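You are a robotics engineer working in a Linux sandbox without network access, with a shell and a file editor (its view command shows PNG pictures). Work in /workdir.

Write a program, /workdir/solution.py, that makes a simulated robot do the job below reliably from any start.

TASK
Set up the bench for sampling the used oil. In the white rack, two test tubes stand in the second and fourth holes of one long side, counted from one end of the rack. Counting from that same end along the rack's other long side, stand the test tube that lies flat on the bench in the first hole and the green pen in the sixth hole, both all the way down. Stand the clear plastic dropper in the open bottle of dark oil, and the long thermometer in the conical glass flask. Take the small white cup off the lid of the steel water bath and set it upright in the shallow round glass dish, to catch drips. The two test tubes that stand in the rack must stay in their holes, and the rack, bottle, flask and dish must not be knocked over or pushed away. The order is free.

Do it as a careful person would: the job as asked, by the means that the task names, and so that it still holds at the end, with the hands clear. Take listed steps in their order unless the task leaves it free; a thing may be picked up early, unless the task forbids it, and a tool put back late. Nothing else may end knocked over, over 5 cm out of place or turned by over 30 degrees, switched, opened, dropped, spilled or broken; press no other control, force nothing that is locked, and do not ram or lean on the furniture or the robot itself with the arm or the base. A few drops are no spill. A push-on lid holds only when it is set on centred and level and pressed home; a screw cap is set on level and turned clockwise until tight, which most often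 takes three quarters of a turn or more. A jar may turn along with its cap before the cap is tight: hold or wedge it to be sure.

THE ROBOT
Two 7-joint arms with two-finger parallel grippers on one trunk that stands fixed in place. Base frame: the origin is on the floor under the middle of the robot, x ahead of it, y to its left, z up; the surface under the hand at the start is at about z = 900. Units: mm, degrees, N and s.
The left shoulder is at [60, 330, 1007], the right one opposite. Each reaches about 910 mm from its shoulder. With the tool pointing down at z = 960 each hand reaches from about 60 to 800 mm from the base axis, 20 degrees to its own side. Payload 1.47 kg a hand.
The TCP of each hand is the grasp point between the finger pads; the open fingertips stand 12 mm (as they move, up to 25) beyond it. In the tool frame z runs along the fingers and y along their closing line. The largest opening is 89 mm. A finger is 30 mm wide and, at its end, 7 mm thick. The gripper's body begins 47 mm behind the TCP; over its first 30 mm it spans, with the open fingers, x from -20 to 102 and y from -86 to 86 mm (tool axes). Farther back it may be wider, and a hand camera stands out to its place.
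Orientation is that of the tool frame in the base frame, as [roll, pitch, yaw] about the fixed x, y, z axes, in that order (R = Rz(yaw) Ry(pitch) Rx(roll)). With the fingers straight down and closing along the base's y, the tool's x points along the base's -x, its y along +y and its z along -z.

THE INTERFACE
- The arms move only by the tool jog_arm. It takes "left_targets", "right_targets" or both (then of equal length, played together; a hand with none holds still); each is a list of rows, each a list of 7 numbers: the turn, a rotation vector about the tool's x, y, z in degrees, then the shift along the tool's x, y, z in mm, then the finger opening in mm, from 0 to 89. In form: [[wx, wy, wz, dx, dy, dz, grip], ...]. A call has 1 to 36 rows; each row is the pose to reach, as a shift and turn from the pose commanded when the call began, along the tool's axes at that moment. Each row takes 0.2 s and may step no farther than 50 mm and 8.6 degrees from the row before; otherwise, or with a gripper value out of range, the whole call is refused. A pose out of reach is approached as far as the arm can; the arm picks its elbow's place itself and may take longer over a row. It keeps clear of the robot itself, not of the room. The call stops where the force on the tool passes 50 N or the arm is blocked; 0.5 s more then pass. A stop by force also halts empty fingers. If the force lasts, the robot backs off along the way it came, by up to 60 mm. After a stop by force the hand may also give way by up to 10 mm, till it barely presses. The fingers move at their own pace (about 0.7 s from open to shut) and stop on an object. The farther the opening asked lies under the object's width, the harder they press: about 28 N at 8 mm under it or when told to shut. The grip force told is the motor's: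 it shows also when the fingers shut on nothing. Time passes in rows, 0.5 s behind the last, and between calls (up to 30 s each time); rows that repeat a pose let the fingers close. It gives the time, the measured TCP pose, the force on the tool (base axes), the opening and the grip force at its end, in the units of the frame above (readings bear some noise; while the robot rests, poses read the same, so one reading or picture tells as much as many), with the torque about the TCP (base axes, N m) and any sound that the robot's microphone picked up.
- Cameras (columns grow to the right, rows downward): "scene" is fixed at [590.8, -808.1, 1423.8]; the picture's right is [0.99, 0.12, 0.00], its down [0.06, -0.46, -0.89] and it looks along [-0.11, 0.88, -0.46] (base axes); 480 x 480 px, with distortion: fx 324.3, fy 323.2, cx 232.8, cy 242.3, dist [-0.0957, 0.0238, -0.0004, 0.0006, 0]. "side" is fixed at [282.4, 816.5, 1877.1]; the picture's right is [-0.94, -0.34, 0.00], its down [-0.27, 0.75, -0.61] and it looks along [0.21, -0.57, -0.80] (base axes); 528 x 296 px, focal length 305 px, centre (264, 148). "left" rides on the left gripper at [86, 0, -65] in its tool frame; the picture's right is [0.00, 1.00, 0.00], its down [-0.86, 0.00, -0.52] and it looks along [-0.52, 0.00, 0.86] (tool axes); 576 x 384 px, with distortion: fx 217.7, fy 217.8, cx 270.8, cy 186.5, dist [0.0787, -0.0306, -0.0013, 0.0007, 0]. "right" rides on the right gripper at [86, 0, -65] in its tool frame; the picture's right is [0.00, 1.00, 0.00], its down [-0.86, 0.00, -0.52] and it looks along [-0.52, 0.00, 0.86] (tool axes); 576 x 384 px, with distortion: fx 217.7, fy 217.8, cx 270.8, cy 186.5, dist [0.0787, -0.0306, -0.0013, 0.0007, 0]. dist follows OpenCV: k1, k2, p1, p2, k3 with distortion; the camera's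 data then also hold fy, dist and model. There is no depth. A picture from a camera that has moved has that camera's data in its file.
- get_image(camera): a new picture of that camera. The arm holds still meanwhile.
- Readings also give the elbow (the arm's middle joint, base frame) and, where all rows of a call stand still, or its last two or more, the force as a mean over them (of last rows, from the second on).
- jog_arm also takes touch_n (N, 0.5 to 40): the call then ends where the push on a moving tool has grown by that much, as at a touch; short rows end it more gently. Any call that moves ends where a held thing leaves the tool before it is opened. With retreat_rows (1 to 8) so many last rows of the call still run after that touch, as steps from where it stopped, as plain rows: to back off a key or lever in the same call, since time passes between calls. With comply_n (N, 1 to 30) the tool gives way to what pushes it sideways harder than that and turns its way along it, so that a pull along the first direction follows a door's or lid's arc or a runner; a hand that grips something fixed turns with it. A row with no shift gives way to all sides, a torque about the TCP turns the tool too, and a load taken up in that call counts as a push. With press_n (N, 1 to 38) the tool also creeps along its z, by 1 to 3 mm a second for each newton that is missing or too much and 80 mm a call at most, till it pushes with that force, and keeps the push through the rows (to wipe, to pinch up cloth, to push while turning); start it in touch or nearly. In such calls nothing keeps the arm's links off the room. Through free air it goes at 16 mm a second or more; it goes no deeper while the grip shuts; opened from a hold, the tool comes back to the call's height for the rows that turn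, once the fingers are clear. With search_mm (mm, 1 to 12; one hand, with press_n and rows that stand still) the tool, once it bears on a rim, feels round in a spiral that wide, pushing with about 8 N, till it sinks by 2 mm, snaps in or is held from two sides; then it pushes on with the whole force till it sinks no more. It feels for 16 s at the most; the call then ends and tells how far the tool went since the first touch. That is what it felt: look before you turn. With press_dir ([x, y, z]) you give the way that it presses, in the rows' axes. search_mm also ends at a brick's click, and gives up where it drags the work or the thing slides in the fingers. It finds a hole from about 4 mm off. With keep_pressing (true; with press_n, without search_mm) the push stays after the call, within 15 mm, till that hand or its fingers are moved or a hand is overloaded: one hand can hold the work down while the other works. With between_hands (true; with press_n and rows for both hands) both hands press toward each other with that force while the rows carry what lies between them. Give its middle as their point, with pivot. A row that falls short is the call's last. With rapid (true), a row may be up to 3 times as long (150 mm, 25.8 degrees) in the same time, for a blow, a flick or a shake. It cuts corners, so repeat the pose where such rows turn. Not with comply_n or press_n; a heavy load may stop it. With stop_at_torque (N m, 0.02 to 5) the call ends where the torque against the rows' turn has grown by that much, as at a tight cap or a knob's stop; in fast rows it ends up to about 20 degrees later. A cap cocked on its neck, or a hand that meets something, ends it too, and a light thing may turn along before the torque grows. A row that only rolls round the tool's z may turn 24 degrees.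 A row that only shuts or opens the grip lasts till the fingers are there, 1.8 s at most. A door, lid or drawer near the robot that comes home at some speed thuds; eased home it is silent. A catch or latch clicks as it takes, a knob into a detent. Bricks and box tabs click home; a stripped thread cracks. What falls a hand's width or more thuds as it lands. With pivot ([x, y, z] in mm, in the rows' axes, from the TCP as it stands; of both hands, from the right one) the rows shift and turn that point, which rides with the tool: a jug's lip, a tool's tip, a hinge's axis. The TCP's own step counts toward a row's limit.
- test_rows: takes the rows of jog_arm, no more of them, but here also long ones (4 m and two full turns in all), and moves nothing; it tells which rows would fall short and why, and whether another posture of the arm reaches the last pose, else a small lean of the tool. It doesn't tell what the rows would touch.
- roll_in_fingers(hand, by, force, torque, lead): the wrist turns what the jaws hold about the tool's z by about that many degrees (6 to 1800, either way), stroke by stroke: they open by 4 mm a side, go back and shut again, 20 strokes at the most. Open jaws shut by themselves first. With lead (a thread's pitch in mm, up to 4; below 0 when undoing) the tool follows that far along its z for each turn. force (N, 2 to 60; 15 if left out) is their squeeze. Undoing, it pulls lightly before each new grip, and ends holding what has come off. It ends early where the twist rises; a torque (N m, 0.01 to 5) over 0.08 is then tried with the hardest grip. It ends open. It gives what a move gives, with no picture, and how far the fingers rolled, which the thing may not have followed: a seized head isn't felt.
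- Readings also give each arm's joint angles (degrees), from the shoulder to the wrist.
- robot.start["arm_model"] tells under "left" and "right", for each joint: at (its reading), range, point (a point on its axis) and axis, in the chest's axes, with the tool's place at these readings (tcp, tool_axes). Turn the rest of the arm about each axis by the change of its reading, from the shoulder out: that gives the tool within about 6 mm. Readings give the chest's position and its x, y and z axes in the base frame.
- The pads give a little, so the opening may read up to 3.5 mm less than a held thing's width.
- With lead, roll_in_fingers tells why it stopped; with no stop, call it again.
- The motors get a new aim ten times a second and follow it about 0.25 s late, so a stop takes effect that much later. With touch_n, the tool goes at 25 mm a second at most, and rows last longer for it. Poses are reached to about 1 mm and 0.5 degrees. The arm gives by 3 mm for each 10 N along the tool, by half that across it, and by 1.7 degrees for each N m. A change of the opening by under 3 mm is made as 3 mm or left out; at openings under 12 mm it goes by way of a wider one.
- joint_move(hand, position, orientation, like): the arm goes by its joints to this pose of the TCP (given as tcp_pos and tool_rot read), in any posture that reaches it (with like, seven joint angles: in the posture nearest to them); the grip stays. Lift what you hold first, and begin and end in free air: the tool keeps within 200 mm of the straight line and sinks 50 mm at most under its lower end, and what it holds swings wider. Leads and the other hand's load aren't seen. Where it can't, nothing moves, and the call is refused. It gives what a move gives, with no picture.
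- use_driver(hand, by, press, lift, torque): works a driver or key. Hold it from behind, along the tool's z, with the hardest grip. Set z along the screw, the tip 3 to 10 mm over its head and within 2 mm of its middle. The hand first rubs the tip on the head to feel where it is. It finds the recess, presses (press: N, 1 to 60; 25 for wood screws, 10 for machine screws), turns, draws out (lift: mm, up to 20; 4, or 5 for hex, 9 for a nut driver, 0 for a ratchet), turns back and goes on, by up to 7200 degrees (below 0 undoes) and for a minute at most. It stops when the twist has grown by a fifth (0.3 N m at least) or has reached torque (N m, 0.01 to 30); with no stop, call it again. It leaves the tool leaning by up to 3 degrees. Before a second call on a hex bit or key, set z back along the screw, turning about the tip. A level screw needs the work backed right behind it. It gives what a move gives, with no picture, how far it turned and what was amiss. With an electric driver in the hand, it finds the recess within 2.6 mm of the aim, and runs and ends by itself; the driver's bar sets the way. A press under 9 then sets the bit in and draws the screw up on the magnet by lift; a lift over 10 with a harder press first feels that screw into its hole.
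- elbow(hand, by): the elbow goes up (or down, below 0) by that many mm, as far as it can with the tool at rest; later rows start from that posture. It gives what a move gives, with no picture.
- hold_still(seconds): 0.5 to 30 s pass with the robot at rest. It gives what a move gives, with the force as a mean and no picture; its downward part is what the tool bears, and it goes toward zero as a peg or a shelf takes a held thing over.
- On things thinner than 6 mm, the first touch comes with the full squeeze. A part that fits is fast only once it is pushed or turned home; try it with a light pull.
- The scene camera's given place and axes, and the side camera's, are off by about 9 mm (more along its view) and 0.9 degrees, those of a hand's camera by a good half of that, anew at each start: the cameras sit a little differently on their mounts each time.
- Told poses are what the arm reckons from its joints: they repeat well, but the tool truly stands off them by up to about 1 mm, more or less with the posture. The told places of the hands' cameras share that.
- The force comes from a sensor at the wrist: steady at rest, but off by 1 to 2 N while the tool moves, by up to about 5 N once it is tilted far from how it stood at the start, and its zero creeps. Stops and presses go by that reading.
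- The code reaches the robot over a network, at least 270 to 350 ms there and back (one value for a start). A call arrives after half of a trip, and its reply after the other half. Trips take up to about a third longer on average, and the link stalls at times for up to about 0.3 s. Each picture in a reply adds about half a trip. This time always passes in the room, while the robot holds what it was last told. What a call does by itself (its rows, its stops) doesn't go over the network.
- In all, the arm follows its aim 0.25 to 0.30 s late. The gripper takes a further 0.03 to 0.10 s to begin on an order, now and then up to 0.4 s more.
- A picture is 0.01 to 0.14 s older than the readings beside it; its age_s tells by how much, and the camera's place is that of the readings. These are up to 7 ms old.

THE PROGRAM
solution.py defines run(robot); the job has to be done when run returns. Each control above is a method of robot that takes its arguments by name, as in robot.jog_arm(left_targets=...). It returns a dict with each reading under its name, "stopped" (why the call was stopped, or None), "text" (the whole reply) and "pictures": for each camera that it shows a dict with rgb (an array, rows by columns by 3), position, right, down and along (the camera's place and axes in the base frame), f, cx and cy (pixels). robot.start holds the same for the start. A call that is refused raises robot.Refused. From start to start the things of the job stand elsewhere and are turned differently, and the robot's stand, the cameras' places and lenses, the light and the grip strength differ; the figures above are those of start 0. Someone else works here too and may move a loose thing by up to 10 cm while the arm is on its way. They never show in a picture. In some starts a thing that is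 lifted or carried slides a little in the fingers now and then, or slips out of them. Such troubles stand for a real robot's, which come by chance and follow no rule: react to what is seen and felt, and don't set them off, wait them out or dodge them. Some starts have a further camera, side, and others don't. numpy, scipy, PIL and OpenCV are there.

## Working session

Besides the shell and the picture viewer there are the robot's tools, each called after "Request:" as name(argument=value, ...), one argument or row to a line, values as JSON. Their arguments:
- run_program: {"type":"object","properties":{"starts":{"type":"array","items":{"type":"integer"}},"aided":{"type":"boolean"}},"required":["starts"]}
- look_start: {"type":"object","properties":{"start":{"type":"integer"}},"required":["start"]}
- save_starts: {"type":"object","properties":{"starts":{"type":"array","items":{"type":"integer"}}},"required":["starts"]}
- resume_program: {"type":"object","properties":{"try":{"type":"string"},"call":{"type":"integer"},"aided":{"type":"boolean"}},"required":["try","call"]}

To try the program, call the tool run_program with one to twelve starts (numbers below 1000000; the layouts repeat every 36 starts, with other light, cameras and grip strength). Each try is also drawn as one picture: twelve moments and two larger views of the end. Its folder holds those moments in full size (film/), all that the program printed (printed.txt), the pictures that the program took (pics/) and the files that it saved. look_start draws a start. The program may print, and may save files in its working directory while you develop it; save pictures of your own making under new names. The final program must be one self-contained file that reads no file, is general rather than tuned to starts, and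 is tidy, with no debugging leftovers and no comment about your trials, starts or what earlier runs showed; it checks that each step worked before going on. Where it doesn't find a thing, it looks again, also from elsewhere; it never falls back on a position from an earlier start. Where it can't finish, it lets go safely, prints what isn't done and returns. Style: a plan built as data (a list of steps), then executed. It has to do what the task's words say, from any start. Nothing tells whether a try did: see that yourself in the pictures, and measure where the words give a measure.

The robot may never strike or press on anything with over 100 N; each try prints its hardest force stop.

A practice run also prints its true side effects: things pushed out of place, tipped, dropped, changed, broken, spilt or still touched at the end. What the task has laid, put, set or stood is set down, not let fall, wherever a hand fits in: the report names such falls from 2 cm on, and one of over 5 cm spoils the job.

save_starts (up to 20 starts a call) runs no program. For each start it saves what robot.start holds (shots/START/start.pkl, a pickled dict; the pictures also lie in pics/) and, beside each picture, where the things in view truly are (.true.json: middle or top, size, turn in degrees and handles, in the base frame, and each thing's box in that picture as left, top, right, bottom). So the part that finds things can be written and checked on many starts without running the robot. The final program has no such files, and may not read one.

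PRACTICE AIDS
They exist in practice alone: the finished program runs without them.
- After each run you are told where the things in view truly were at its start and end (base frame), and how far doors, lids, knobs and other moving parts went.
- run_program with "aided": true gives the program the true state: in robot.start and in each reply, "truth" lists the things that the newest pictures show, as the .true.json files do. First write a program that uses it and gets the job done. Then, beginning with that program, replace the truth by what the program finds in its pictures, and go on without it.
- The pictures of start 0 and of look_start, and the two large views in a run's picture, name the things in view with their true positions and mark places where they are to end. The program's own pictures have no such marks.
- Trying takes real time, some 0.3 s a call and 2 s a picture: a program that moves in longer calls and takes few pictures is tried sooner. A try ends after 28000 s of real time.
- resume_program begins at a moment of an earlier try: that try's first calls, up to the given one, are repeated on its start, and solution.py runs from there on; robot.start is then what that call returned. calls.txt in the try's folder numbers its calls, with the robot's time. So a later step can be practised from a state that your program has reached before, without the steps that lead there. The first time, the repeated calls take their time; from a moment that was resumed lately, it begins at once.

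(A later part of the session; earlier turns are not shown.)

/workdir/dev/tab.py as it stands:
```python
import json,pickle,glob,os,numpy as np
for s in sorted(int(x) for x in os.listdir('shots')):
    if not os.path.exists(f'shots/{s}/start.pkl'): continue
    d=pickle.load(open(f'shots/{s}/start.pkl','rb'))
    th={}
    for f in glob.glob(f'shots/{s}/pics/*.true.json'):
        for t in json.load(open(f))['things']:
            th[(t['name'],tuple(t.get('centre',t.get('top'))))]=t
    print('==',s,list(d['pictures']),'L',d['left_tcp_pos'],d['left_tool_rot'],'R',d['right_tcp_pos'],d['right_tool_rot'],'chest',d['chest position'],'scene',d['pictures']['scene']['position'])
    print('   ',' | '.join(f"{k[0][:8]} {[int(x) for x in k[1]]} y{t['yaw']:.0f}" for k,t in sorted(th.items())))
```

```bash
cd /workdir; sed -i "s/t\['yaw'\]/t.get('yaw',999)/" dev/tab.py; python3 dev/tab.py
```

```text
== 0 ['scene', 'right', 'left', 'side'] L [298.3, 117.1, 1303.7] [180.0, 0.0, 180.0] R [343.9, -187.9, 1236.1] [-180.0, 0.0, -180.0] chest [-0.1, -0.1, 1007.1] scene [ 590.8 -808.1 1423.8]
    conical  [877, -109, 972] y174 | dropper [408, -309, 907] y-153 | lab ther [463, -59, 905] y-84 | pen [522, -181, 905] y-77 | petri di [392, 487, 907] y-115 | rk [633, 81, 904] y-87 | rk [641, -69, 904] y-87 | small wh [570, 685, 1198] y-90 | test tub [529, 165, 908] y103 | test tub [664, 56, 979] y147 | test tub [667, -4, 979] y147 | used eng [613, -226, 966] y-131
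== 1 ['scene', 'right', 'left', 'side'] L [369.6, 130.6, 1235.6] [179.9, -0.1, 179.9] R [261.2, -185.4, 1299.0] [-179.9, 0.0, 179.9] chest [-0.1, 0.0, 1006.9] scene [ 852.8 -775.6 1357.6]
    conical  [599, -161, 972] y141 | dropper [340, -327, 907] y107 | lab ther [376, -9, 905] y75 | pen [467, -12, 905] y102 | petri di [406, 265, 907] y-104 | rk [722, -65, 904] y-55 | rk [809, -188, 904] y-55 | small wh [570, 635, 1198] y-90 | steel ba [565, 460, 1207] y-90 | test tub [634, 72, 908] y157 | test tub [761, -70, 979] y179 | test tub [796, -119, 979] y179 | used eng [526, -333, 966] y-122 | warming  [673, 330, 1283] y999
== 2 ['scene', 'right', 'left', 'side'] L [313.8, 66.5, 1235.7] [-180.0, 0.0, 180.0] R [297.2, -255.7, 1236.0] [-179.9, 0.1, 179.9] chest [0.1, -0.2, 1006.9] scene [ 502.2 -848.8 1367.4]
    conical  [620, -175, 972] y4 | dropper [480, -227, 907] y-90 | lab ther [408, -203, 905] y72 | pen [656, -339, 905] y77 | petri di [433, 209, 907] y30 | rk [740, -149, 904] y-147 | rk [867, -67, 904] y-147 | small wh [620, 635, 1198] y-90 | test tub [611, -8, 908] y-80 | test tub [809, -138, 979] y87 | test tub [860, -106, 979] y87 | used eng [578, -373, 966] y-146
== 3 ['scene', 'right', 'left', 'side'] L [387.0, 56.8, 1236.1] [-180.0, 0.0, 180.0] R [322.1, -222.7, 1280.1] [180.0, -0.1, -180.0] chest [-0.0, -0.0, 1007.0] scene [ 291.7 -964.  1240.7]
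    conical  [843, -363, 972] y-136 | dropper [402, -141, 907] y-17 | lab ther [369, -337, 905] y78 | pen [564, -157, 905] y117 | petri di [427, 144, 907] y-72 | rk [687, -174, 904] y-150 | rk [817, -98, 904] y-150 | small wh [570, 585, 1198] y-90 | steel ba [565, 410, 1207] y-90 | test tub [490, -20, 908] y137 | test tub [756, -167, 979] y84 | test tub [809, -137, 979] y84 | used eng [608, -403, 966] y-100 | warming  [673, 280, 1283] y999
== 4 ['scene', 'right', 'left', 'side'] L [317.5, 43.4, 1308.9] [-180.0, 0.0, 180.0] R [275.5, -163.0, 1317.5] [180.0, 0.1, -179.9] chest [-0.1, -0.1, 1007.1] scene [ 301.4 -867.  1368.1]
    conical  [809, -242, 972] y-64 | dropper [451, -408, 907] y-22 | lab ther [351, -30, 905] y-102 | pen [566, -175, 905] y-77 | petri di [360, 411, 907] y87 | rk [657, -49, 904] y-81 | rk [679, -198, 904] y-81 | small wh [570, 585, 1198] y-90 | test tub [538, -38, 908] y-32 | test tub [690, -71, 979] y153 | test tub [699, -131, 979] y153 | used eng [464, -264, 966] y-95 | warming  [673, 280, 1283] y999
== 5 ['scene', 'right', 'left', 'side'] L [313.9, 64.0, 1307.4] [180.0, 0.0, -180.0] R [268.3, -175.0, 1307.7] [179.9, 0.1, 180.0] chest [-0.0, -0.0, 1006.9] scene [ 704.1 -839.7 1519.1]
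    conical  [806, -317, 972] y-121 | dropper [450, -367, 907] y-69 | lab ther [354, -122, 905] y92 | pen [518, -212, 905] y-120 | petri di [412, 121, 907] y165 | rk [630, -122, 904] y-26 | rk [766, -187, 904] y-26 | small wh [570, 585, 1198] y-90 | steel ba [565, 410, 1207] y-90 | test tub [525, 25, 908] y99 | test tub [667, -107, 979] y-152 | test tub [721, -133, 979] y-152 | used eng [421, -239, 966] y-179 | warming  [673, 280, 1283] y999
== 6 ['scene', 'right', 'left', 'side'] L [314.8, 60.4, 1236.0] [-180.0, 0.0, 179.9] R [319.9, -226.6, 1236.4] [179.9, 0.0, 179.9] chest [0.0, -0.2, 1006.9] scene [ 478.6 -823.  1288.4]
    conical  [713, -276, 972] y99 | dropper [565, -98, 907] y-11 | lab ther [450, -33, 905] y-87 | pen [401, -312, 905] y-115 | petri di [523, 248, 907] y-19 | rk [710, -79, 904] y-145 | rk [834, 7, 904] y-145 | small wh [620, 685, 1198] y-90 | test tub [549, -3, 908] y-133 | test tub [779, -66, 979] y89 | test tub [828, -32, 979] y89 | used eng [563, -289, 966] y56
== 7 ['scene', 'right', 'left', 'side'] L [309.6, 82.8, 1271.5] [180.0, 0.0, 180.0] R [321.5, -223.4, 1236.2] [179.9, 0.0, -180.0] chest [0.1, 0.1, 1006.9] scene [ 186.9 -756.5 1473. ]
    conical  [803, -331, 972] y116 | dropper [555, -172, 907] y-107 | lab ther [461, -239, 905] y-87 | pen [648, -206, 905] y111 | petri di [545, 163, 907] y33 | rk [787, -101, 904] y-40 | rk [902, -199, 904] y-40 | small wh [669, 635, 1198] y-90 | test tub [640, 3, 908] y-73 | test tub [826, -97, 979] y-166 | test tub [872, -136, 979] y-166 | used eng [651, -340, 966] y135
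== 8 ['scene', 'right', 'left', 'side'] L [309.4, 85.1, 1267.9] [179.9, 0.1, 179.9] R [339.1, -195.6, 1235.8] [180.0, 0.0, 180.0] chest [0.1, 0.2, 1007.0] scene [ 606.7 -917.  1367.4]
    conical  [848, -206, 972] y83 | dropper [419, -413, 907] y-107 | lab ther [425, -24, 905] y96 | pen [570, -153, 905] y-162 | petri di [435, 413, 907] y102 | rk [732, 82, 904] y-83 | rk [750, -68, 904] y-83 | small wh [620, 635, 1198] y-90 | test tub [662, 133, 908] y-98 | test tub [764, 59, 979] y151 | test tub [771, -1, 979] y151 | used eng [535, -346, 966] y-16
== 9 ['scene', 'right', 'left', 'side'] L [303.7, 101.2, 1307.4] [-179.9, -0.1, 180.0] R [253.5, -551.3, 1307.5] [-180.0, 0.1, -180.0] chest [-0.1, -0.1, 1007.1] scene [   5.7 -938.6 1285.7]
    conical  [770, -201, 972] y138 | dropper [438, -375, 907] y-87 | lab ther [370, 4, 905] y77 | pen [685, -320, 905] y-13 | petri di [380, 270, 907] y-163 | rk [551, -84, 904] y-81 | rk [573, -233, 904] y-81 | small wh [569, 635, 1198] y-90 | test tub [530, 80, 908] y-123 | test tub [584, -106, 979] y152 | test tub [593, -166, 979] y153 | used eng [512, -361, 966] y152 | warming  [673, 330, 1283] y999
== 10 ['scene', 'right', 'left', 'side'] L [313.3, 62.7, 1278.0] [-180.0, 0.2, 179.8] R [320.5, -225.0, 1236.1] [-180.0, 0.0, 180.0] chest [0.1, -0.0, 1007.2] scene [ 372.5 -839.5 1483.1]
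    conical  [939, -280, 972] y-167 | dropper [446, -329, 907] y96 | lab ther [399, 7, 905] y97 | pen [586, -127, 905] y122 | petri di [459, 392, 907] y10 | rk [673, -31, 904] y-23 | rk [812, -89, 904] y-23 | small wh [620, 635, 1198] y-90 | test tub [480, 192, 908] y-61 | test tub [709, -14, 979] y-149 | test tub [765, -38, 979] y-149 | used eng [607, -330, 966] y151
== 12 ['scene', 'right', 'left', 'side'] L [375.0, 114.1, 1236.3] [-179.9, 0.0, -180.0] R [321.1, -224.1, 1235.8] [180.0, 0.0, 180.0] chest [-0.1, -0.0, 1006.9] scene [ -97.6  874.3 1485.1]
    conical  [867, -293, 972] y6 | dropper [423, -332, 907] y-16 | lab ther [445, 53, 905] y98 | pen [588, -188, 905] y151 | petri di [413, 433, 907] y-26 | rk [730, -198, 904] y-98 | rk [750, -48, 904] y-98 | small wh [620, 635, 1198] y-90 | steel ba [615, 460, 1207] y-90 | test tub [517, 85, 908] y-99 | test tub [767, -138, 979] y136 | test tub [775, -79, 979] y136 | used eng [655, -323, 966] y135 | warming  [723, 330, 1283] y999
== 13 ['scene', 'right', 'left', 'side'] L [312.7, 68.9, 1235.4] [-179.9, 0.2, -179.9] R [347.5, -181.0, 1235.5] [-179.9, 0.0, -180.0] chest [0.1, 0.2, 1006.9] scene [ -69.6  962.7 1266.2]
    conical  [715, -293, 972] y-103 | dropper [517, -198, 907] y31 | lab ther [420, 34, 905] y-85 | pen [579, -279, 905] y-173 | petri di [405, 430, 907] y-119 | rk [661, -55, 904] y-24 | rk [800, -115, 904] y-24 | small wh [620, 685, 1198] y-90 | test tub [521, -5, 908] y97 | test tub [698, -39, 979] y-150 | test tub [753, -63, 979] y-150 | used eng [872, -208, 966] y-71
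== 14 ['scene', 'right', 'left', 'side'] L [313.6, 63.6, 1236.0] [179.9, 0.1, 179.8] R [279.4, -664.7, 1236.3] [180.0, 0.1, 180.0] chest [0.1, 0.3, 1006.9] scene [ -69.  -970.8 1260.5]
    conical  [945, -263, 972] y-30 | dropper [425, -432, 907] y-37 | lab ther [480, -231, 905] y-56 | pen [746, -338, 905] y0 | petri di [443, 390, 907] y-32 | rk [630, -175, 904] y-109 | rk [680, -33, 904] y-109 | small wh [619, 585, 1198] y-90 | test tub [576, 104, 908] y-116 | test tub [678, -124, 979] y125 | test tub [698, -67, 979] y125 | used eng [750, -412, 966] y-176
== 15 ['scene', 'right', 'left', 'side'] L [271.6, 281.9, 1307.3] [179.9, -0.1, -180.0] R [327.2, -329.9, 1229.1] [180.0, -0.1, -180.0] chest [-0.2, 0.2, 1007.2] scene [1274.4 -158.  1388.2]
    conical  [801, 110, 972] y91 | dropper [602, 163, 907] y-36 | lab ther [332, 292, 905] y180 | pen [532, 110, 905] y176 | petri di [66, 542, 907] y82 | rk [645, 618, 904] y-74 | rk [685, 473, 904] y-74 | small wh [60, 816, 1198] y-45 | steel ba [180, 689, 1207] y-45 | test tub [530, 526, 908] y-49 | test tub [680, 600, 979] y160 | test tub [696, 542, 979] y160 | used eng [637, 344, 966] y145 | warming  [348, 674, 1283] y999
== 16 ['scene', 'right', 'left', 'side'] L [320.6, 333.6, 1235.7] [179.8, 0.0, -179.9] R [318.5, 32.3, 1235.8] [-180.0, 0.0, -180.0] chest [-0.1, 0.0, 1007.0] scene [ 501.4 -487.  1216.6]
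    conical  [796, 385, 972] y48 | dropper [499, 239, 907] y-66 | lab ther [377, 180, 905] y151 | pen [598, 313, 905] y-116 | petri di [240, 442, 907] y66 | rk [698, 620, 904] y-56 | rk [783, 496, 904] y-56 | small wh [-11, 887, 1198] y-45 | test tub [487, 562, 908] y137 | test tub [737, 615, 979] y178 | test tub [771, 565, 979] y178 | used eng [754, 250, 966] y107 | warming  [277, 745, 1283] y999
== 17 ['scene', 'right', 'left', 'side'] L [459.6, 54.2, 1236.3] [-180.0, 0.0, 180.0] R [334.6, -202.8, 1261.6] [180.0, -0.1, -179.9] chest [-0.0, -0.1, 1006.9] scene [  63.8 -734.8 1233.3]
    conical  [889, -210, 972] y15 | dropper [636, -181, 907] y-98 | lab ther [458, -157, 905] y116 | pen [669, -340, 905] y-62 | petri di [596, 159, 907] y89 | rk [709, -164, 904] y-110 | rk [761, -23, 904] y-110 | small wh [620, 635, 1198] y-90 | steel ba [615, 460, 1207] y-90 | test tub [494, 94, 908] y180 | test tub [758, -115, 979] y124 | test tub [779, -58, 979] y124 | test tub [750, -99, 937] y-110 | used eng [546, -355, 966] y-54 | warming  [723, 330, 1283] y999
== 18 ['scene', 'right', 'left', 'side'] L [461.4, 35.5, 1236.0] [179.9, 0.0, -180.0] R [324.0, -220.1, 1290.9] [180.0, 0.0, 180.0] chest [-0.1, -0.1, 1007.1] scene [  19.1  922.7 1419.1]
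    conical  [859, -235, 972] y-106 | dropper [456, -398, 907] y-110 | lab ther [490, 24, 905] y-105 | pen [535, -335, 905] y90 | petri di [417, 321, 907] y-105 | rk [616, -156, 904] y-133 | rk [719, -46, 904] y-133 | small wh [620, 635, 1198] y-90 | test tub [396, -5, 908] y-107 | test tub [681, -129, 979] y101 | test tub [722, -85, 979] y101 | test tub [679, -112, 937] y-133 | used eng [591, -384, 966] y-103 | warming  [723, 330, 1283] y999
== 19 ['scene', 'right', 'left', 'side'] L [459.8, 51.2, 1235.7] [-180.0, 0.0, 180.0] R [338.6, -197.1, 1281.5] [179.9, -0.1, 179.8] chest [0.0, 0.1, 1006.9] scene [ 473.3 -947.4 1426.8]
    conical  [757, -412, 972] y37 | dropper [515, -226, 907] y11 | lab ther [410, -103, 905] y-93 | pen [514, -99, 905] y16 | petri di [449, 203, 907] y-98 | rk [725, -226, 904] y-97 | rk [743, -76, 904] y-97 | small wh [620, 585, 1198] y-90 | steel ba [615, 410, 1207] y-90 | test tub [696, 75, 908] y-96 | test tub [761, -166, 979] y137 | test tub [769, -106, 979] y137 | used eng [624, -355, 966] y-163 | warming  [723, 280, 1283] y999
== 20 ['scene', 'right', 'left', 'side'] L [288.3, 138.9, 1271.2] [180.0, 0.0, 179.9] R [370.9, -125.6, 1236.1] [180.0, 0.0, -180.0] chest [0.1, -0.1, 1007.0] scene [ 644.  -741.9 1379.4]
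    centrifu [629, -430, 1076] y999 | conical  [781, -174, 972] y96 | dropper [391, -209, 907] y107 | lab ther [270, 75, 905] y-90 | pen [466, 2, 905] y-97 | petri di [266, 623, 907] y-123 | rk [682, 117, 904] y-71 | rk [732, -26, 904] y-71 | small wh [470, 785, 1198] y-90 | test tub [444, 161, 908] y158 | test tub [718, 101, 979] y163 | test tub [738, 44, 979] y163 | used eng [531, -160, 966] y177 | warming  [573, 480, 1283] y999
== 21 ['scene', 'right', 'left', 'side'] L [327.0, 330.0, 1229.6] [180.0, 0.0, 180.0] R [220.1, -232.9, 1345.8] [-179.9, 0.0, 179.9] chest [0.0, -0.0, 1007.1] scene [  463.4 -1189.5  1559. ]
    air pump [484, 504, 949] y-15 | air pump [468, 503, 1004] y999 | conical  [895, -443, 972] y43 | dropper [577, -702, 907] y-78 | lab ther [458, -441, 905] y101 | pen [745, -510, 905] y-109 | petri di [413, 175, 907] y-101 | rk [609, -293, 904] y-77 | rk [642, -440, 904] y-77 | rotamete [610, 403, 1288] y999 | small wh [619, 335, 1198] y-90 | steel ba [615, 160, 1207] y-90 | test tub [481, -205, 908] y108 | test tub [643, -313, 979] y157 | test tub [656, -372, 979] y157 | used eng [502, -669, 966] y-107
== 22 ['scene', 'right', 'left', 'side'] L [352.9, 169.8, 1236.0] [-180.0, 0.0, 180.0] R [378.1, -101.7, 1236.0] [180.0, 0.1, -180.0] chest [0.1, -0.0, 1007.1] scene [ 1191.8 -1016.5  1498.6]
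    conical  [950, -232, 972] y-108 | dropper [460, -171, 907] y-145 | lab ther [431, 46, 905] y92 | pen [728, -44, 905] y174 | petri di [436, 417, 907] y-123 | rk [736, 200, 904] y-76 | rk [771, 54, 904] y-76 | small wh [619, 685, 1198] y-90 | steel ba [615, 510, 1207] y-90 | test tub [507, 206, 908] y71 | test tub [770, 181, 979] y158 | test tub [784, 123, 979] y158 | used eng [718, -131, 966] y-18 | warming  [723, 380, 1283] y999
== 23 ['scene', 'right', 'left', 'side'] L [294.3, 127.4, 1295.3] [180.0, -0.2, 179.9] R [369.9, -127.8, 1235.9] [-180.0, 0.0, -180.0] chest [-0.0, 0.1, 1007.0] scene [-203.6  899.8 1363.9]
    conical  [935, -218, 972] y68 | dropper [584, -32, 907] y-133 | lab ther [446, -56, 905] y92 | pen [389, -124, 905] y-96 | petri di [426, 455, 907] y83 | rk [686, -95, 904] y-97 | rk [705, 55, 904] y-97 | small wh [620, 685, 1198] y-90 | test tub [569, 129, 908] y-41 | test tub [722, -35, 979] y137 | test tub [730, 24, 979] y137 | used eng [643, -262, 966] y155
== 24 ['scene', 'right', 'left', 'side'] L [460.7, 46.3, 1236.2] [180.0, 0.0, 180.0] R [269.7, -172.2, 1314.0] [180.0, 0.0, -180.0] chest [0.0, 0.0, 1007.0] scene [  46.6 -783.7 1374.5]
    conical  [873, -299, 972] y173 | dropper [430, -188, 907] y-117 | lab ther [370, -124, 905] y-90 | pen [451, -384, 905] y49 | petri di [439, 168, 907] y-68 | rk [602, -43, 904] y-60 | rk [678, -173, 904] y-60 | small wh [570, 635, 1198] y-90 | steel ba [565, 460, 1207] y-90 | test tub [480, 46, 908] y-159 | test tub [641, -52, 979] y174 | test tub [671, -104, 979] y174 | test tub [654, -100, 937] y-60 | used eng [629, -352, 966] y67 | warming  [892, 117, 1148] y999 | warming  [673, 330, 1283] y999
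== 25 ['scene', 'right', 'left', 'side'] L [373.2, 118.2, 1235.7] [180.0, -0.1, -180.0] R [318.5, -227.4, 1293.5] [-180.0, 0.2, 180.0] chest [0.0, 0.0, 1007.0] scene [ 120.6 -832.4 1240.5]
    conical  [702, -372, 972] y151 | dropper [431, -301, 907] y-68 | lab ther [416, 25, 905] y98 | pen [617, -47, 905] y-125 | petri di [410, 346, 907] y-90 | rk [720, -86, 904] y-166 | rk [867, -51, 904] y-166 | small wh [569, 585, 1198] y-90 | steel ba [565, 410, 1207] y-90 | test tub [637, 98, 908] y147 | test tub [789, -99, 979] y68 | test tub [847, -85, 979] y67 | used eng [564, -299, 966] y132 | warming  [673, 280, 1283] y999
== 26 ['scene', 'right', 'left', 'side'] L [318.7, -31.2, 1236.5] [180.0, 0.0, 179.9] R [217.6, -235.0, 1319.9] [-179.9, 0.0, -179.9] chest [0.2, -0.1, 1006.9] scene [  132.7 -1144.3  1398.7]
    conical  [480, -748, 972] y-132 | dropper [163, -525, 907] y-110 | lab ther [240, -344, 905] y-136 | pen [330, -422, 905] y-177 | petri di [542, -59, 907] y87 | rk [325, -560, 904] y154 | rk [460, -626, 904] y154 | small wh [852, -24, 1198] y-135 | steel ba [724, -144, 1207] y-135 | test tub [369, -614, 979] y28 | test tub [423, -640, 979] y28 | test tub [446, -452, 908] y-133 | used eng [200, -646, 966] y-62
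== 27 ['scene', 'right', 'left', 'side'] L [311.8, 73.7, 1307.0] [179.9, 0.0, -179.9] R [270.5, -171.8, 1307.4] [-180.0, 0.0, -180.0] chest [0.0, 0.1, 1007.0] scene [ 265.  -853.7 1407.9]
    conical  [717, -342, 972] y156 | dropper [481, -60, 907] y-92 | lab ther [390, -35, 905] y96 | pen [378, -243, 905] y161 | petri di [361, 213, 907] y83 | rk [771, -234, 904] y-115 | rk [835, -97, 904] y-115 | small wh [570, 585, 1198] y-90 | steel ba [565, 410, 1207] y-90 | test tub [729, 89, 908] y-17 | test tub [825, -188, 979] y119 | test tub [850, -134, 979] y119 | used eng [472, -433, 966] y140 | warming  [673, 280, 1283] y999
== 28 ['scene', 'right', 'left', 'side'] L [315.2, 55.2, 1236.4] [-179.9, 0.0, -180.0] R [286.0, -267.7, 1235.9] [180.0, 0.0, -180.0] chest [0.0, -0.2, 1007.0] scene [-245.  -410.5 1427.9]
    conical  [915, -214, 972] y102 | dropper [418, -398, 907] y-157 | lab ther [360, -111, 905] y-98 | pen [460, -45, 905] y-85 | petri di [525, 134, 907] y169 | rk [510, -199, 904] y-19 | rk [653, -248, 904] y-19 | small wh [569, 635, 1198] y-90 | test tub [400, 125, 908] y-111 | test tub [545, -180, 979] y-145 | test tub [602, -200, 979] y-145 | test tub [587, -208, 937] y-19 | used eng [569, -383, 966] y-144
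== 29 ['scene', 'right', 'left', 'side'] L [306.8, 91.7, 1266.6] [180.0, 0.0, 179.9] R [297.8, -118.8, 1306.7] [-180.0, 0.0, 180.0] chest [-0.1, -0.0, 1007.1] scene [ 785.2 -715.  1363.6]
    conical  [885, -103, 972] y-94 | dropper [645, 48, 907] y93 | lab ther [403, -148, 905] y-104 | pen [667, -222, 905] y42 | petri di [432, 433, 907] y-115 | rk [740, 48, 904] y-84 | rk [756, -102, 904] y-84 | small wh [620, 685, 1198] y-90 | test tub [501, 115, 908] y-42 | test tub [771, 25, 979] y150 | test tub [778, -35, 979] y150 | used eng [527, -239, 966] y146
== 30 ['scene', 'right', 'left', 'side'] L [378.9, 100.1, 1236.1] [-179.9, 0.0, -180.0] R [286.8, -143.1, 1300.5] [-180.0, 0.0, 179.9] chest [0.1, -0.1, 1007.2] scene [-117.2  876.8 1400.1]
    conical  [850, -389, 972] y15 | dropper [553, -308, 907] y133 | lab ther [508, -30, 905] y-90 | pen [628, -18, 905] y142 | petri di [492, 354, 908] y87 | rk [768, -37, 904] y-53 | rk [858, -158, 904] y-53 | small wh [670, 635, 1198] y-90 | test tub [702, 80, 908] y0 | test tub [807, -41, 979] y-179 | test tub [843, -90, 979] y-179 | used eng [813, -263, 966] y-92
== 31 ['scene', 'right', 'left', 'side'] L [312.8, 67.4, 1236.2] [180.0, 0.0, 180.0] R [322.0, -222.6, 1236.1] [179.9, 0.0, 180.0] chest [-0.0, -0.0, 1007.1] scene [ 564.8 -787.2 1378.7]
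    conical  [833, -146, 972] y125 | dropper [495, -301, 907] y-78 | lab ther [420, -133, 905] y-90 | pen [545, -190, 905] y85 | petri di [485, 165, 907] y77 | rk [664, -38, 904] y-74 | rk [706, -183, 904] y-74 | small wh [619, 635, 1198] y-90 | test tub [505, -43, 908] y143 | test tub [699, -56, 979] y160 | test tub [716, -114, 979] y160 | used eng [641, -279, 966] y129
== 32 ['scene', 'right', 'left', 'side'] L [318.9, -32.4, 1235.9] [180.0, 0.0, -180.0] R [313.7, -419.9, 1269.7] [-180.0, 0.0, 180.0] chest [-0.2, -0.1, 1006.9] scene [-474.1 -790.3 1412.2]
    conical  [279, -881, 972] y-43 | dropper [190, -747, 907] y136 | lab ther [155, -511, 905] y53 | pen [371, -470, 905] y42 | petri di [630, -67, 907] y171 | rk [413, -655, 904] y-130 | rk [509, -539, 904] y-130 | small wh [887, -60, 1198] y-135 | test tub [476, -625, 979] y104 | test tub [514, -578, 979] y104 | test tub [588, -411, 908] y-44 | test tub [473, -607, 937] y-130 | used eng [243, -617, 966] y90 | warming  [745, -348, 1283] y999
== 33 ['scene', 'right', 'left', 'side'] L [460.4, 46.8, 1235.3] [180.0, 0.0, -180.0] R [275.8, -163.6, 1304.0] [180.0, 0.0, -180.0] chest [-0.1, -0.2, 1007.0] scene [ 987.4 -788.9 1428.7]
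    conical  [909, -233, 972] y123 | dropper [469, -388, 907] y-131 | lab ther [470, -77, 905] y-90 | pen [604, -282, 905] y48 | petri di [564, 185, 907] y144 | rk [664, -131, 904] y-145 | rk [788, -45, 904] y-145 | small wh [670, 635, 1198] y-90 | test tub [542, -5, 908] y-61 | test tub [733, -118, 979] y89 | test tub [782, -84, 979] y89 | test tub [735, -101, 937] y-145 | used eng [709, -278, 966] y176 | warming  [773, 330, 1283] y999
== 34 ['scene', 'right', 'left', 'side'] L [336.2, 200.7, 1275.8] [180.0, 0.0, -180.0] R [377.1, -105.9, 1235.8] [180.0, -0.1, 180.0] chest [0.0, 0.0, 1007.0] scene [ 386.5 -692.5 1313.8]
    centrifu [679, -380, 1076] y999 | conical  [856, -57, 972] y175 | dropper [371, -101, 907] y5 | lab ther [293, 141, 905] y81 | pen [519, -49, 905] y-164 | petri di [388, 305, 907] y-96 | rk [647, 48, 904] y-97 | rk [666, 198, 904] y-97 | small wh [520, 835, 1198] y-90 | test tub [535, 226, 908] y-107 | test tub [683, 108, 979] y137 | test tub [691, 168, 979] y137 | used eng [353, -174, 966] y-35 | warming  [623, 530, 1283] y999
== 35 ['scene', 'right', 'left', 'side'] L [311.7, 73.1, 1235.6] [179.9, -0.1, 180.0] R [251.3, -199.3, 1300.1] [180.0, 0.0, 179.9] chest [0.0, -0.1, 1007.1] scene [  11.9 -801.6 1337. ]
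    conical  [877, -139, 972] y65 | dropper [424, -60, 907] y-106 | lab ther [350, -340, 905] y-109 | pen [487, -332, 905] y-39 | petri di [352, 202, 907] y-96 | rk [581, -188, 904] y-119 | rk [655, -57, 904] y-119 | small wh [570, 635, 1198] y-90 | test tub [456, 64, 908] y171 | test tub [638, -147, 979] y115 | test tub [667, -94, 979] y115 | used eng [698, -313, 966] y159 | warming  [673, 330, 1283] y999
```

View /workdir/dev/a.png

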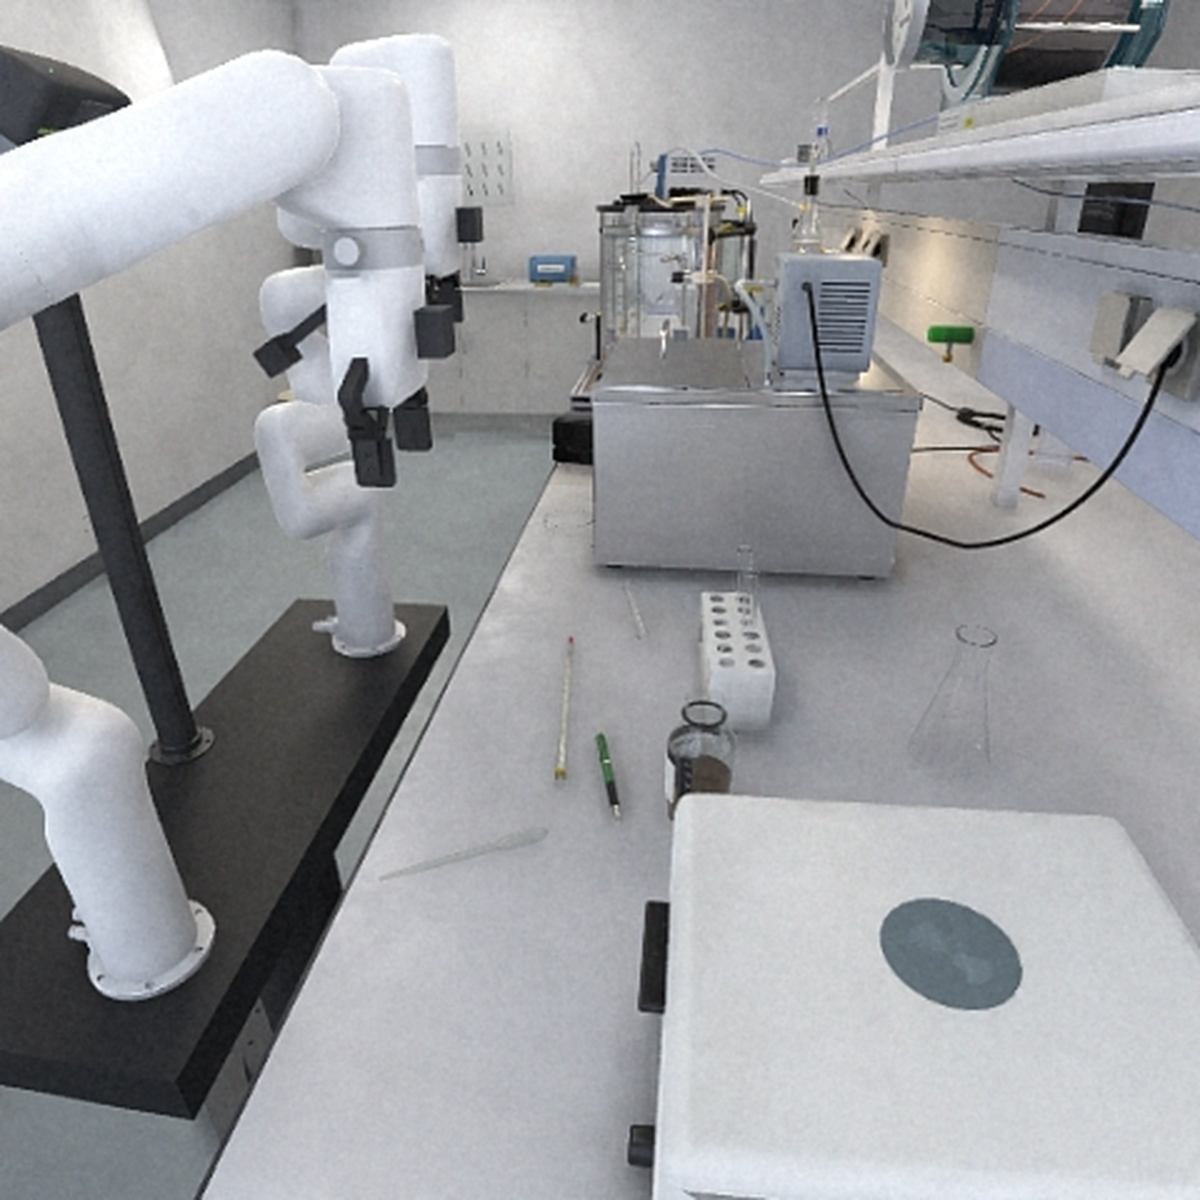

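View /workdir/dev/b.png

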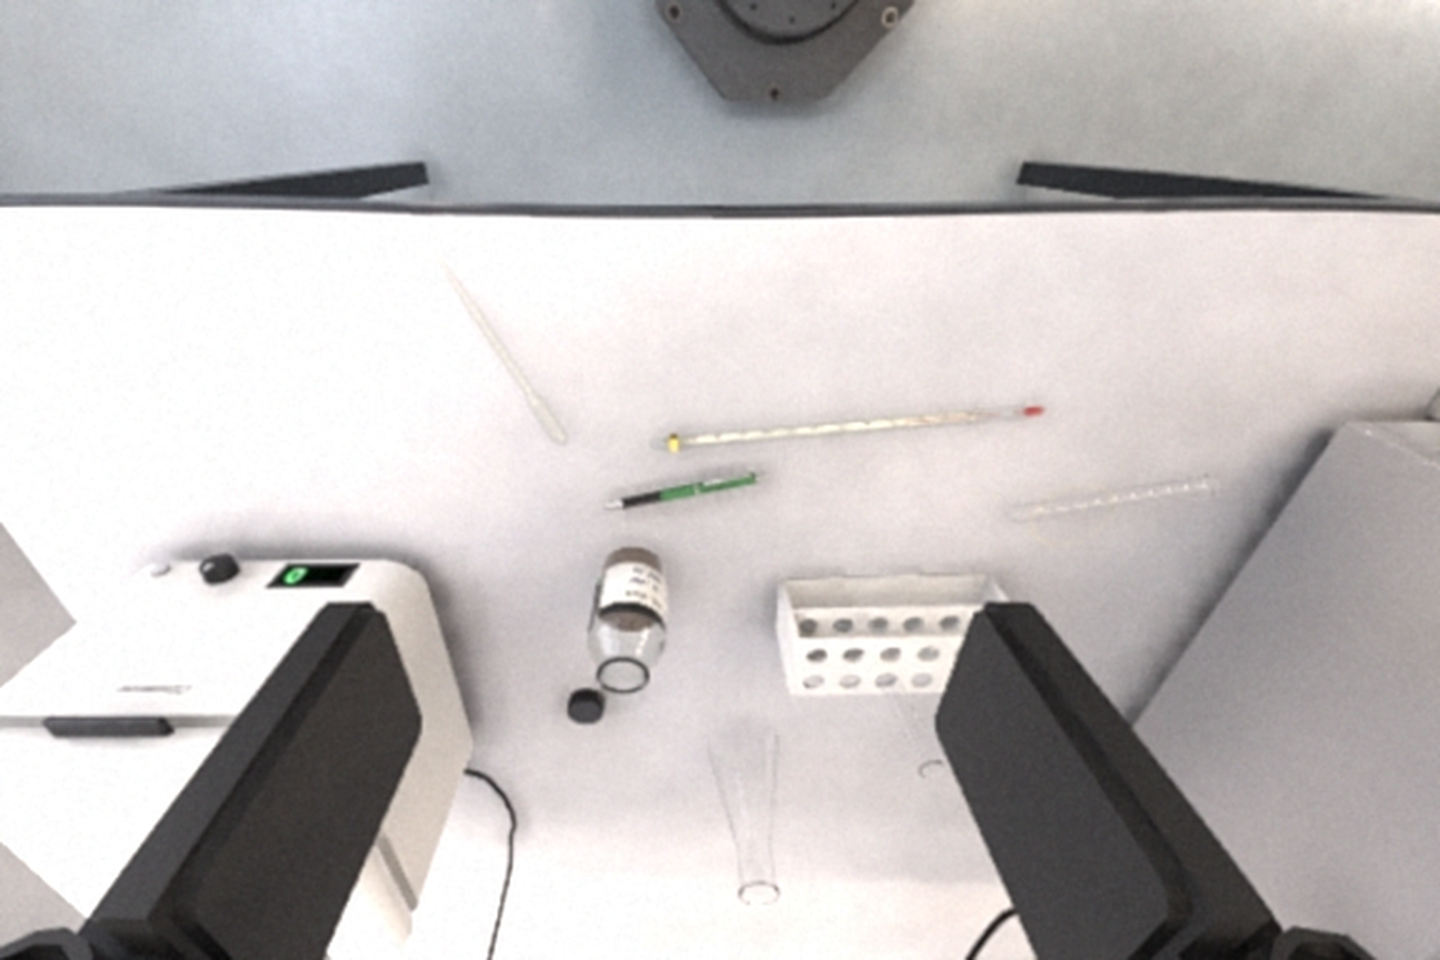

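View /workdir/dev/c.png

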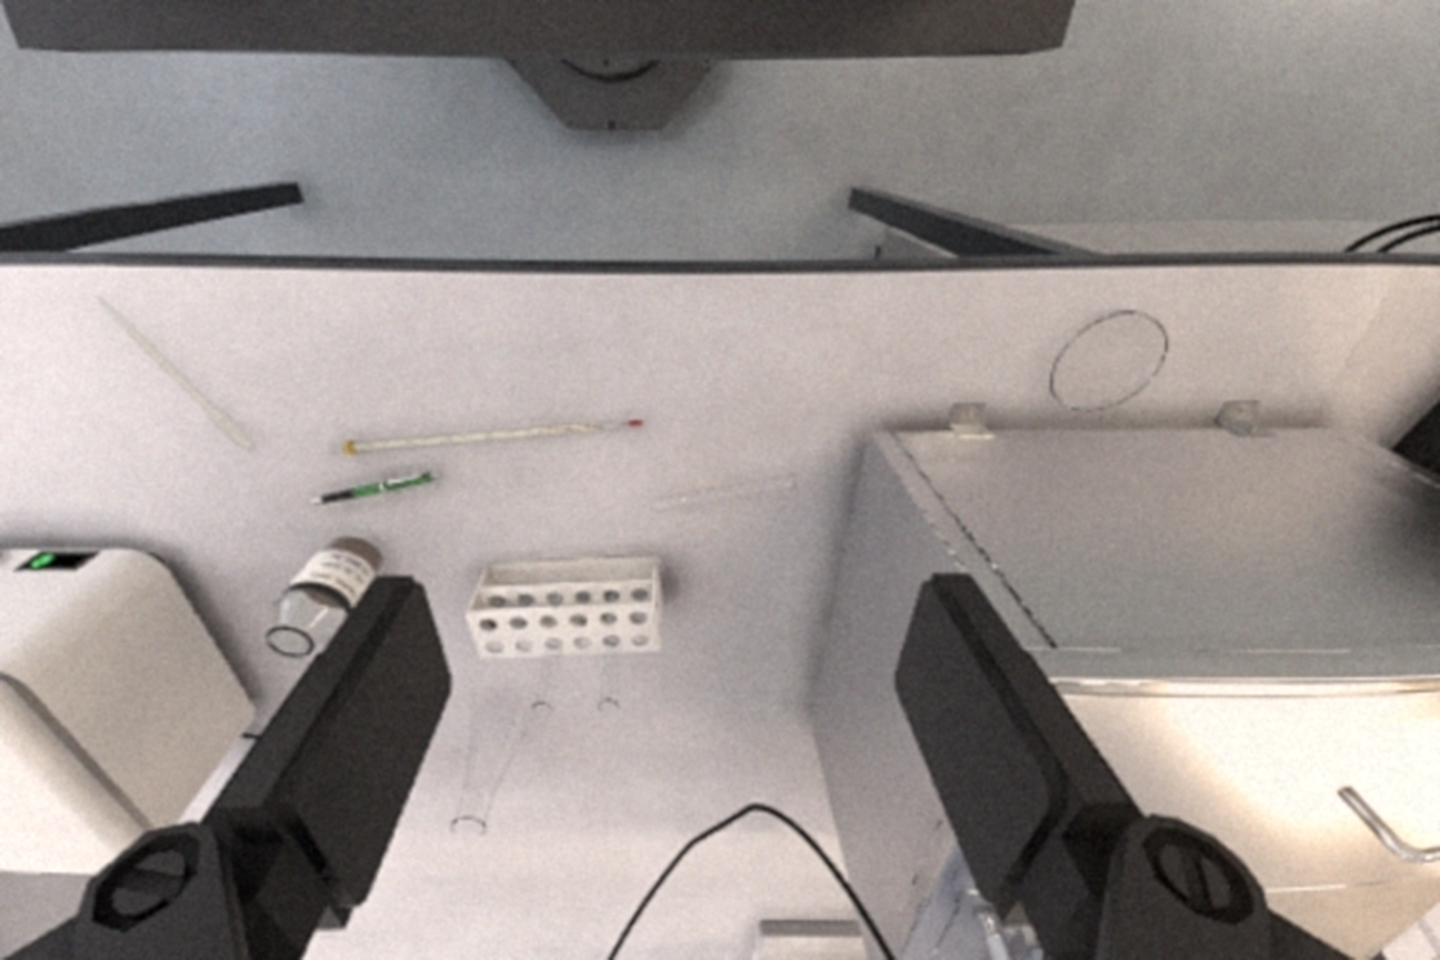

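```bash
cd /workdir; cat > dev/mont.py <<'E'
import sys
from PIL import Image, ImageDraw
def mont(files,out,cols,scale=1,labels=None):
    ims=[Image.open(f).convert('RGB') if isinstance(f,str) else f for f in files]
    w=max(i.width for i in ims);h=max(i.height for i in ims)
    w2,h2=int(w*scale),int(h*scale)
    rows=(len(ims)+cols-1)//cols
    M=Image.new('RGB',(w2*cols,h2*rows))
    for k,i in enumerate(ims):
        i=i.resize((int(i.width*scale),int(i.height*scale)),Image.LANCZOS)
        ImageDraw.Draw(i).text((3,3),str(labels[k]) if labels else str(files[k])[-28:],fill=(255,0,0))
        M.paste(i,((k%cols)*w2,(k//cols)*h2))
    M.save(out)
if __name__=='__main__':
    mont(sys.argv[4:],sys.argv[1],int(sys.argv[2]),float(sys.argv[3]))
E
python3 dev/mont.py dev/a.png 4 1 $(for s in 1 3 12 15 16 21 22 26 28 32 34 13; do echo shots/$s/pics/000_scene.png; done)
python3 dev/mont.py dev/b.png 3 1 $(for s in 1 3 12 15 16 21 22 26 28 32 34 13; do echo shots/$s/pics/000_right.png; done)
python3 dev/mont.py dev/c.png 3 1 $(for s in 1 3 12 15 16 21 22 26 28 32 34 13; do echo shots/$s/pics/000_left.png; done)
```

```text
(no output)
```

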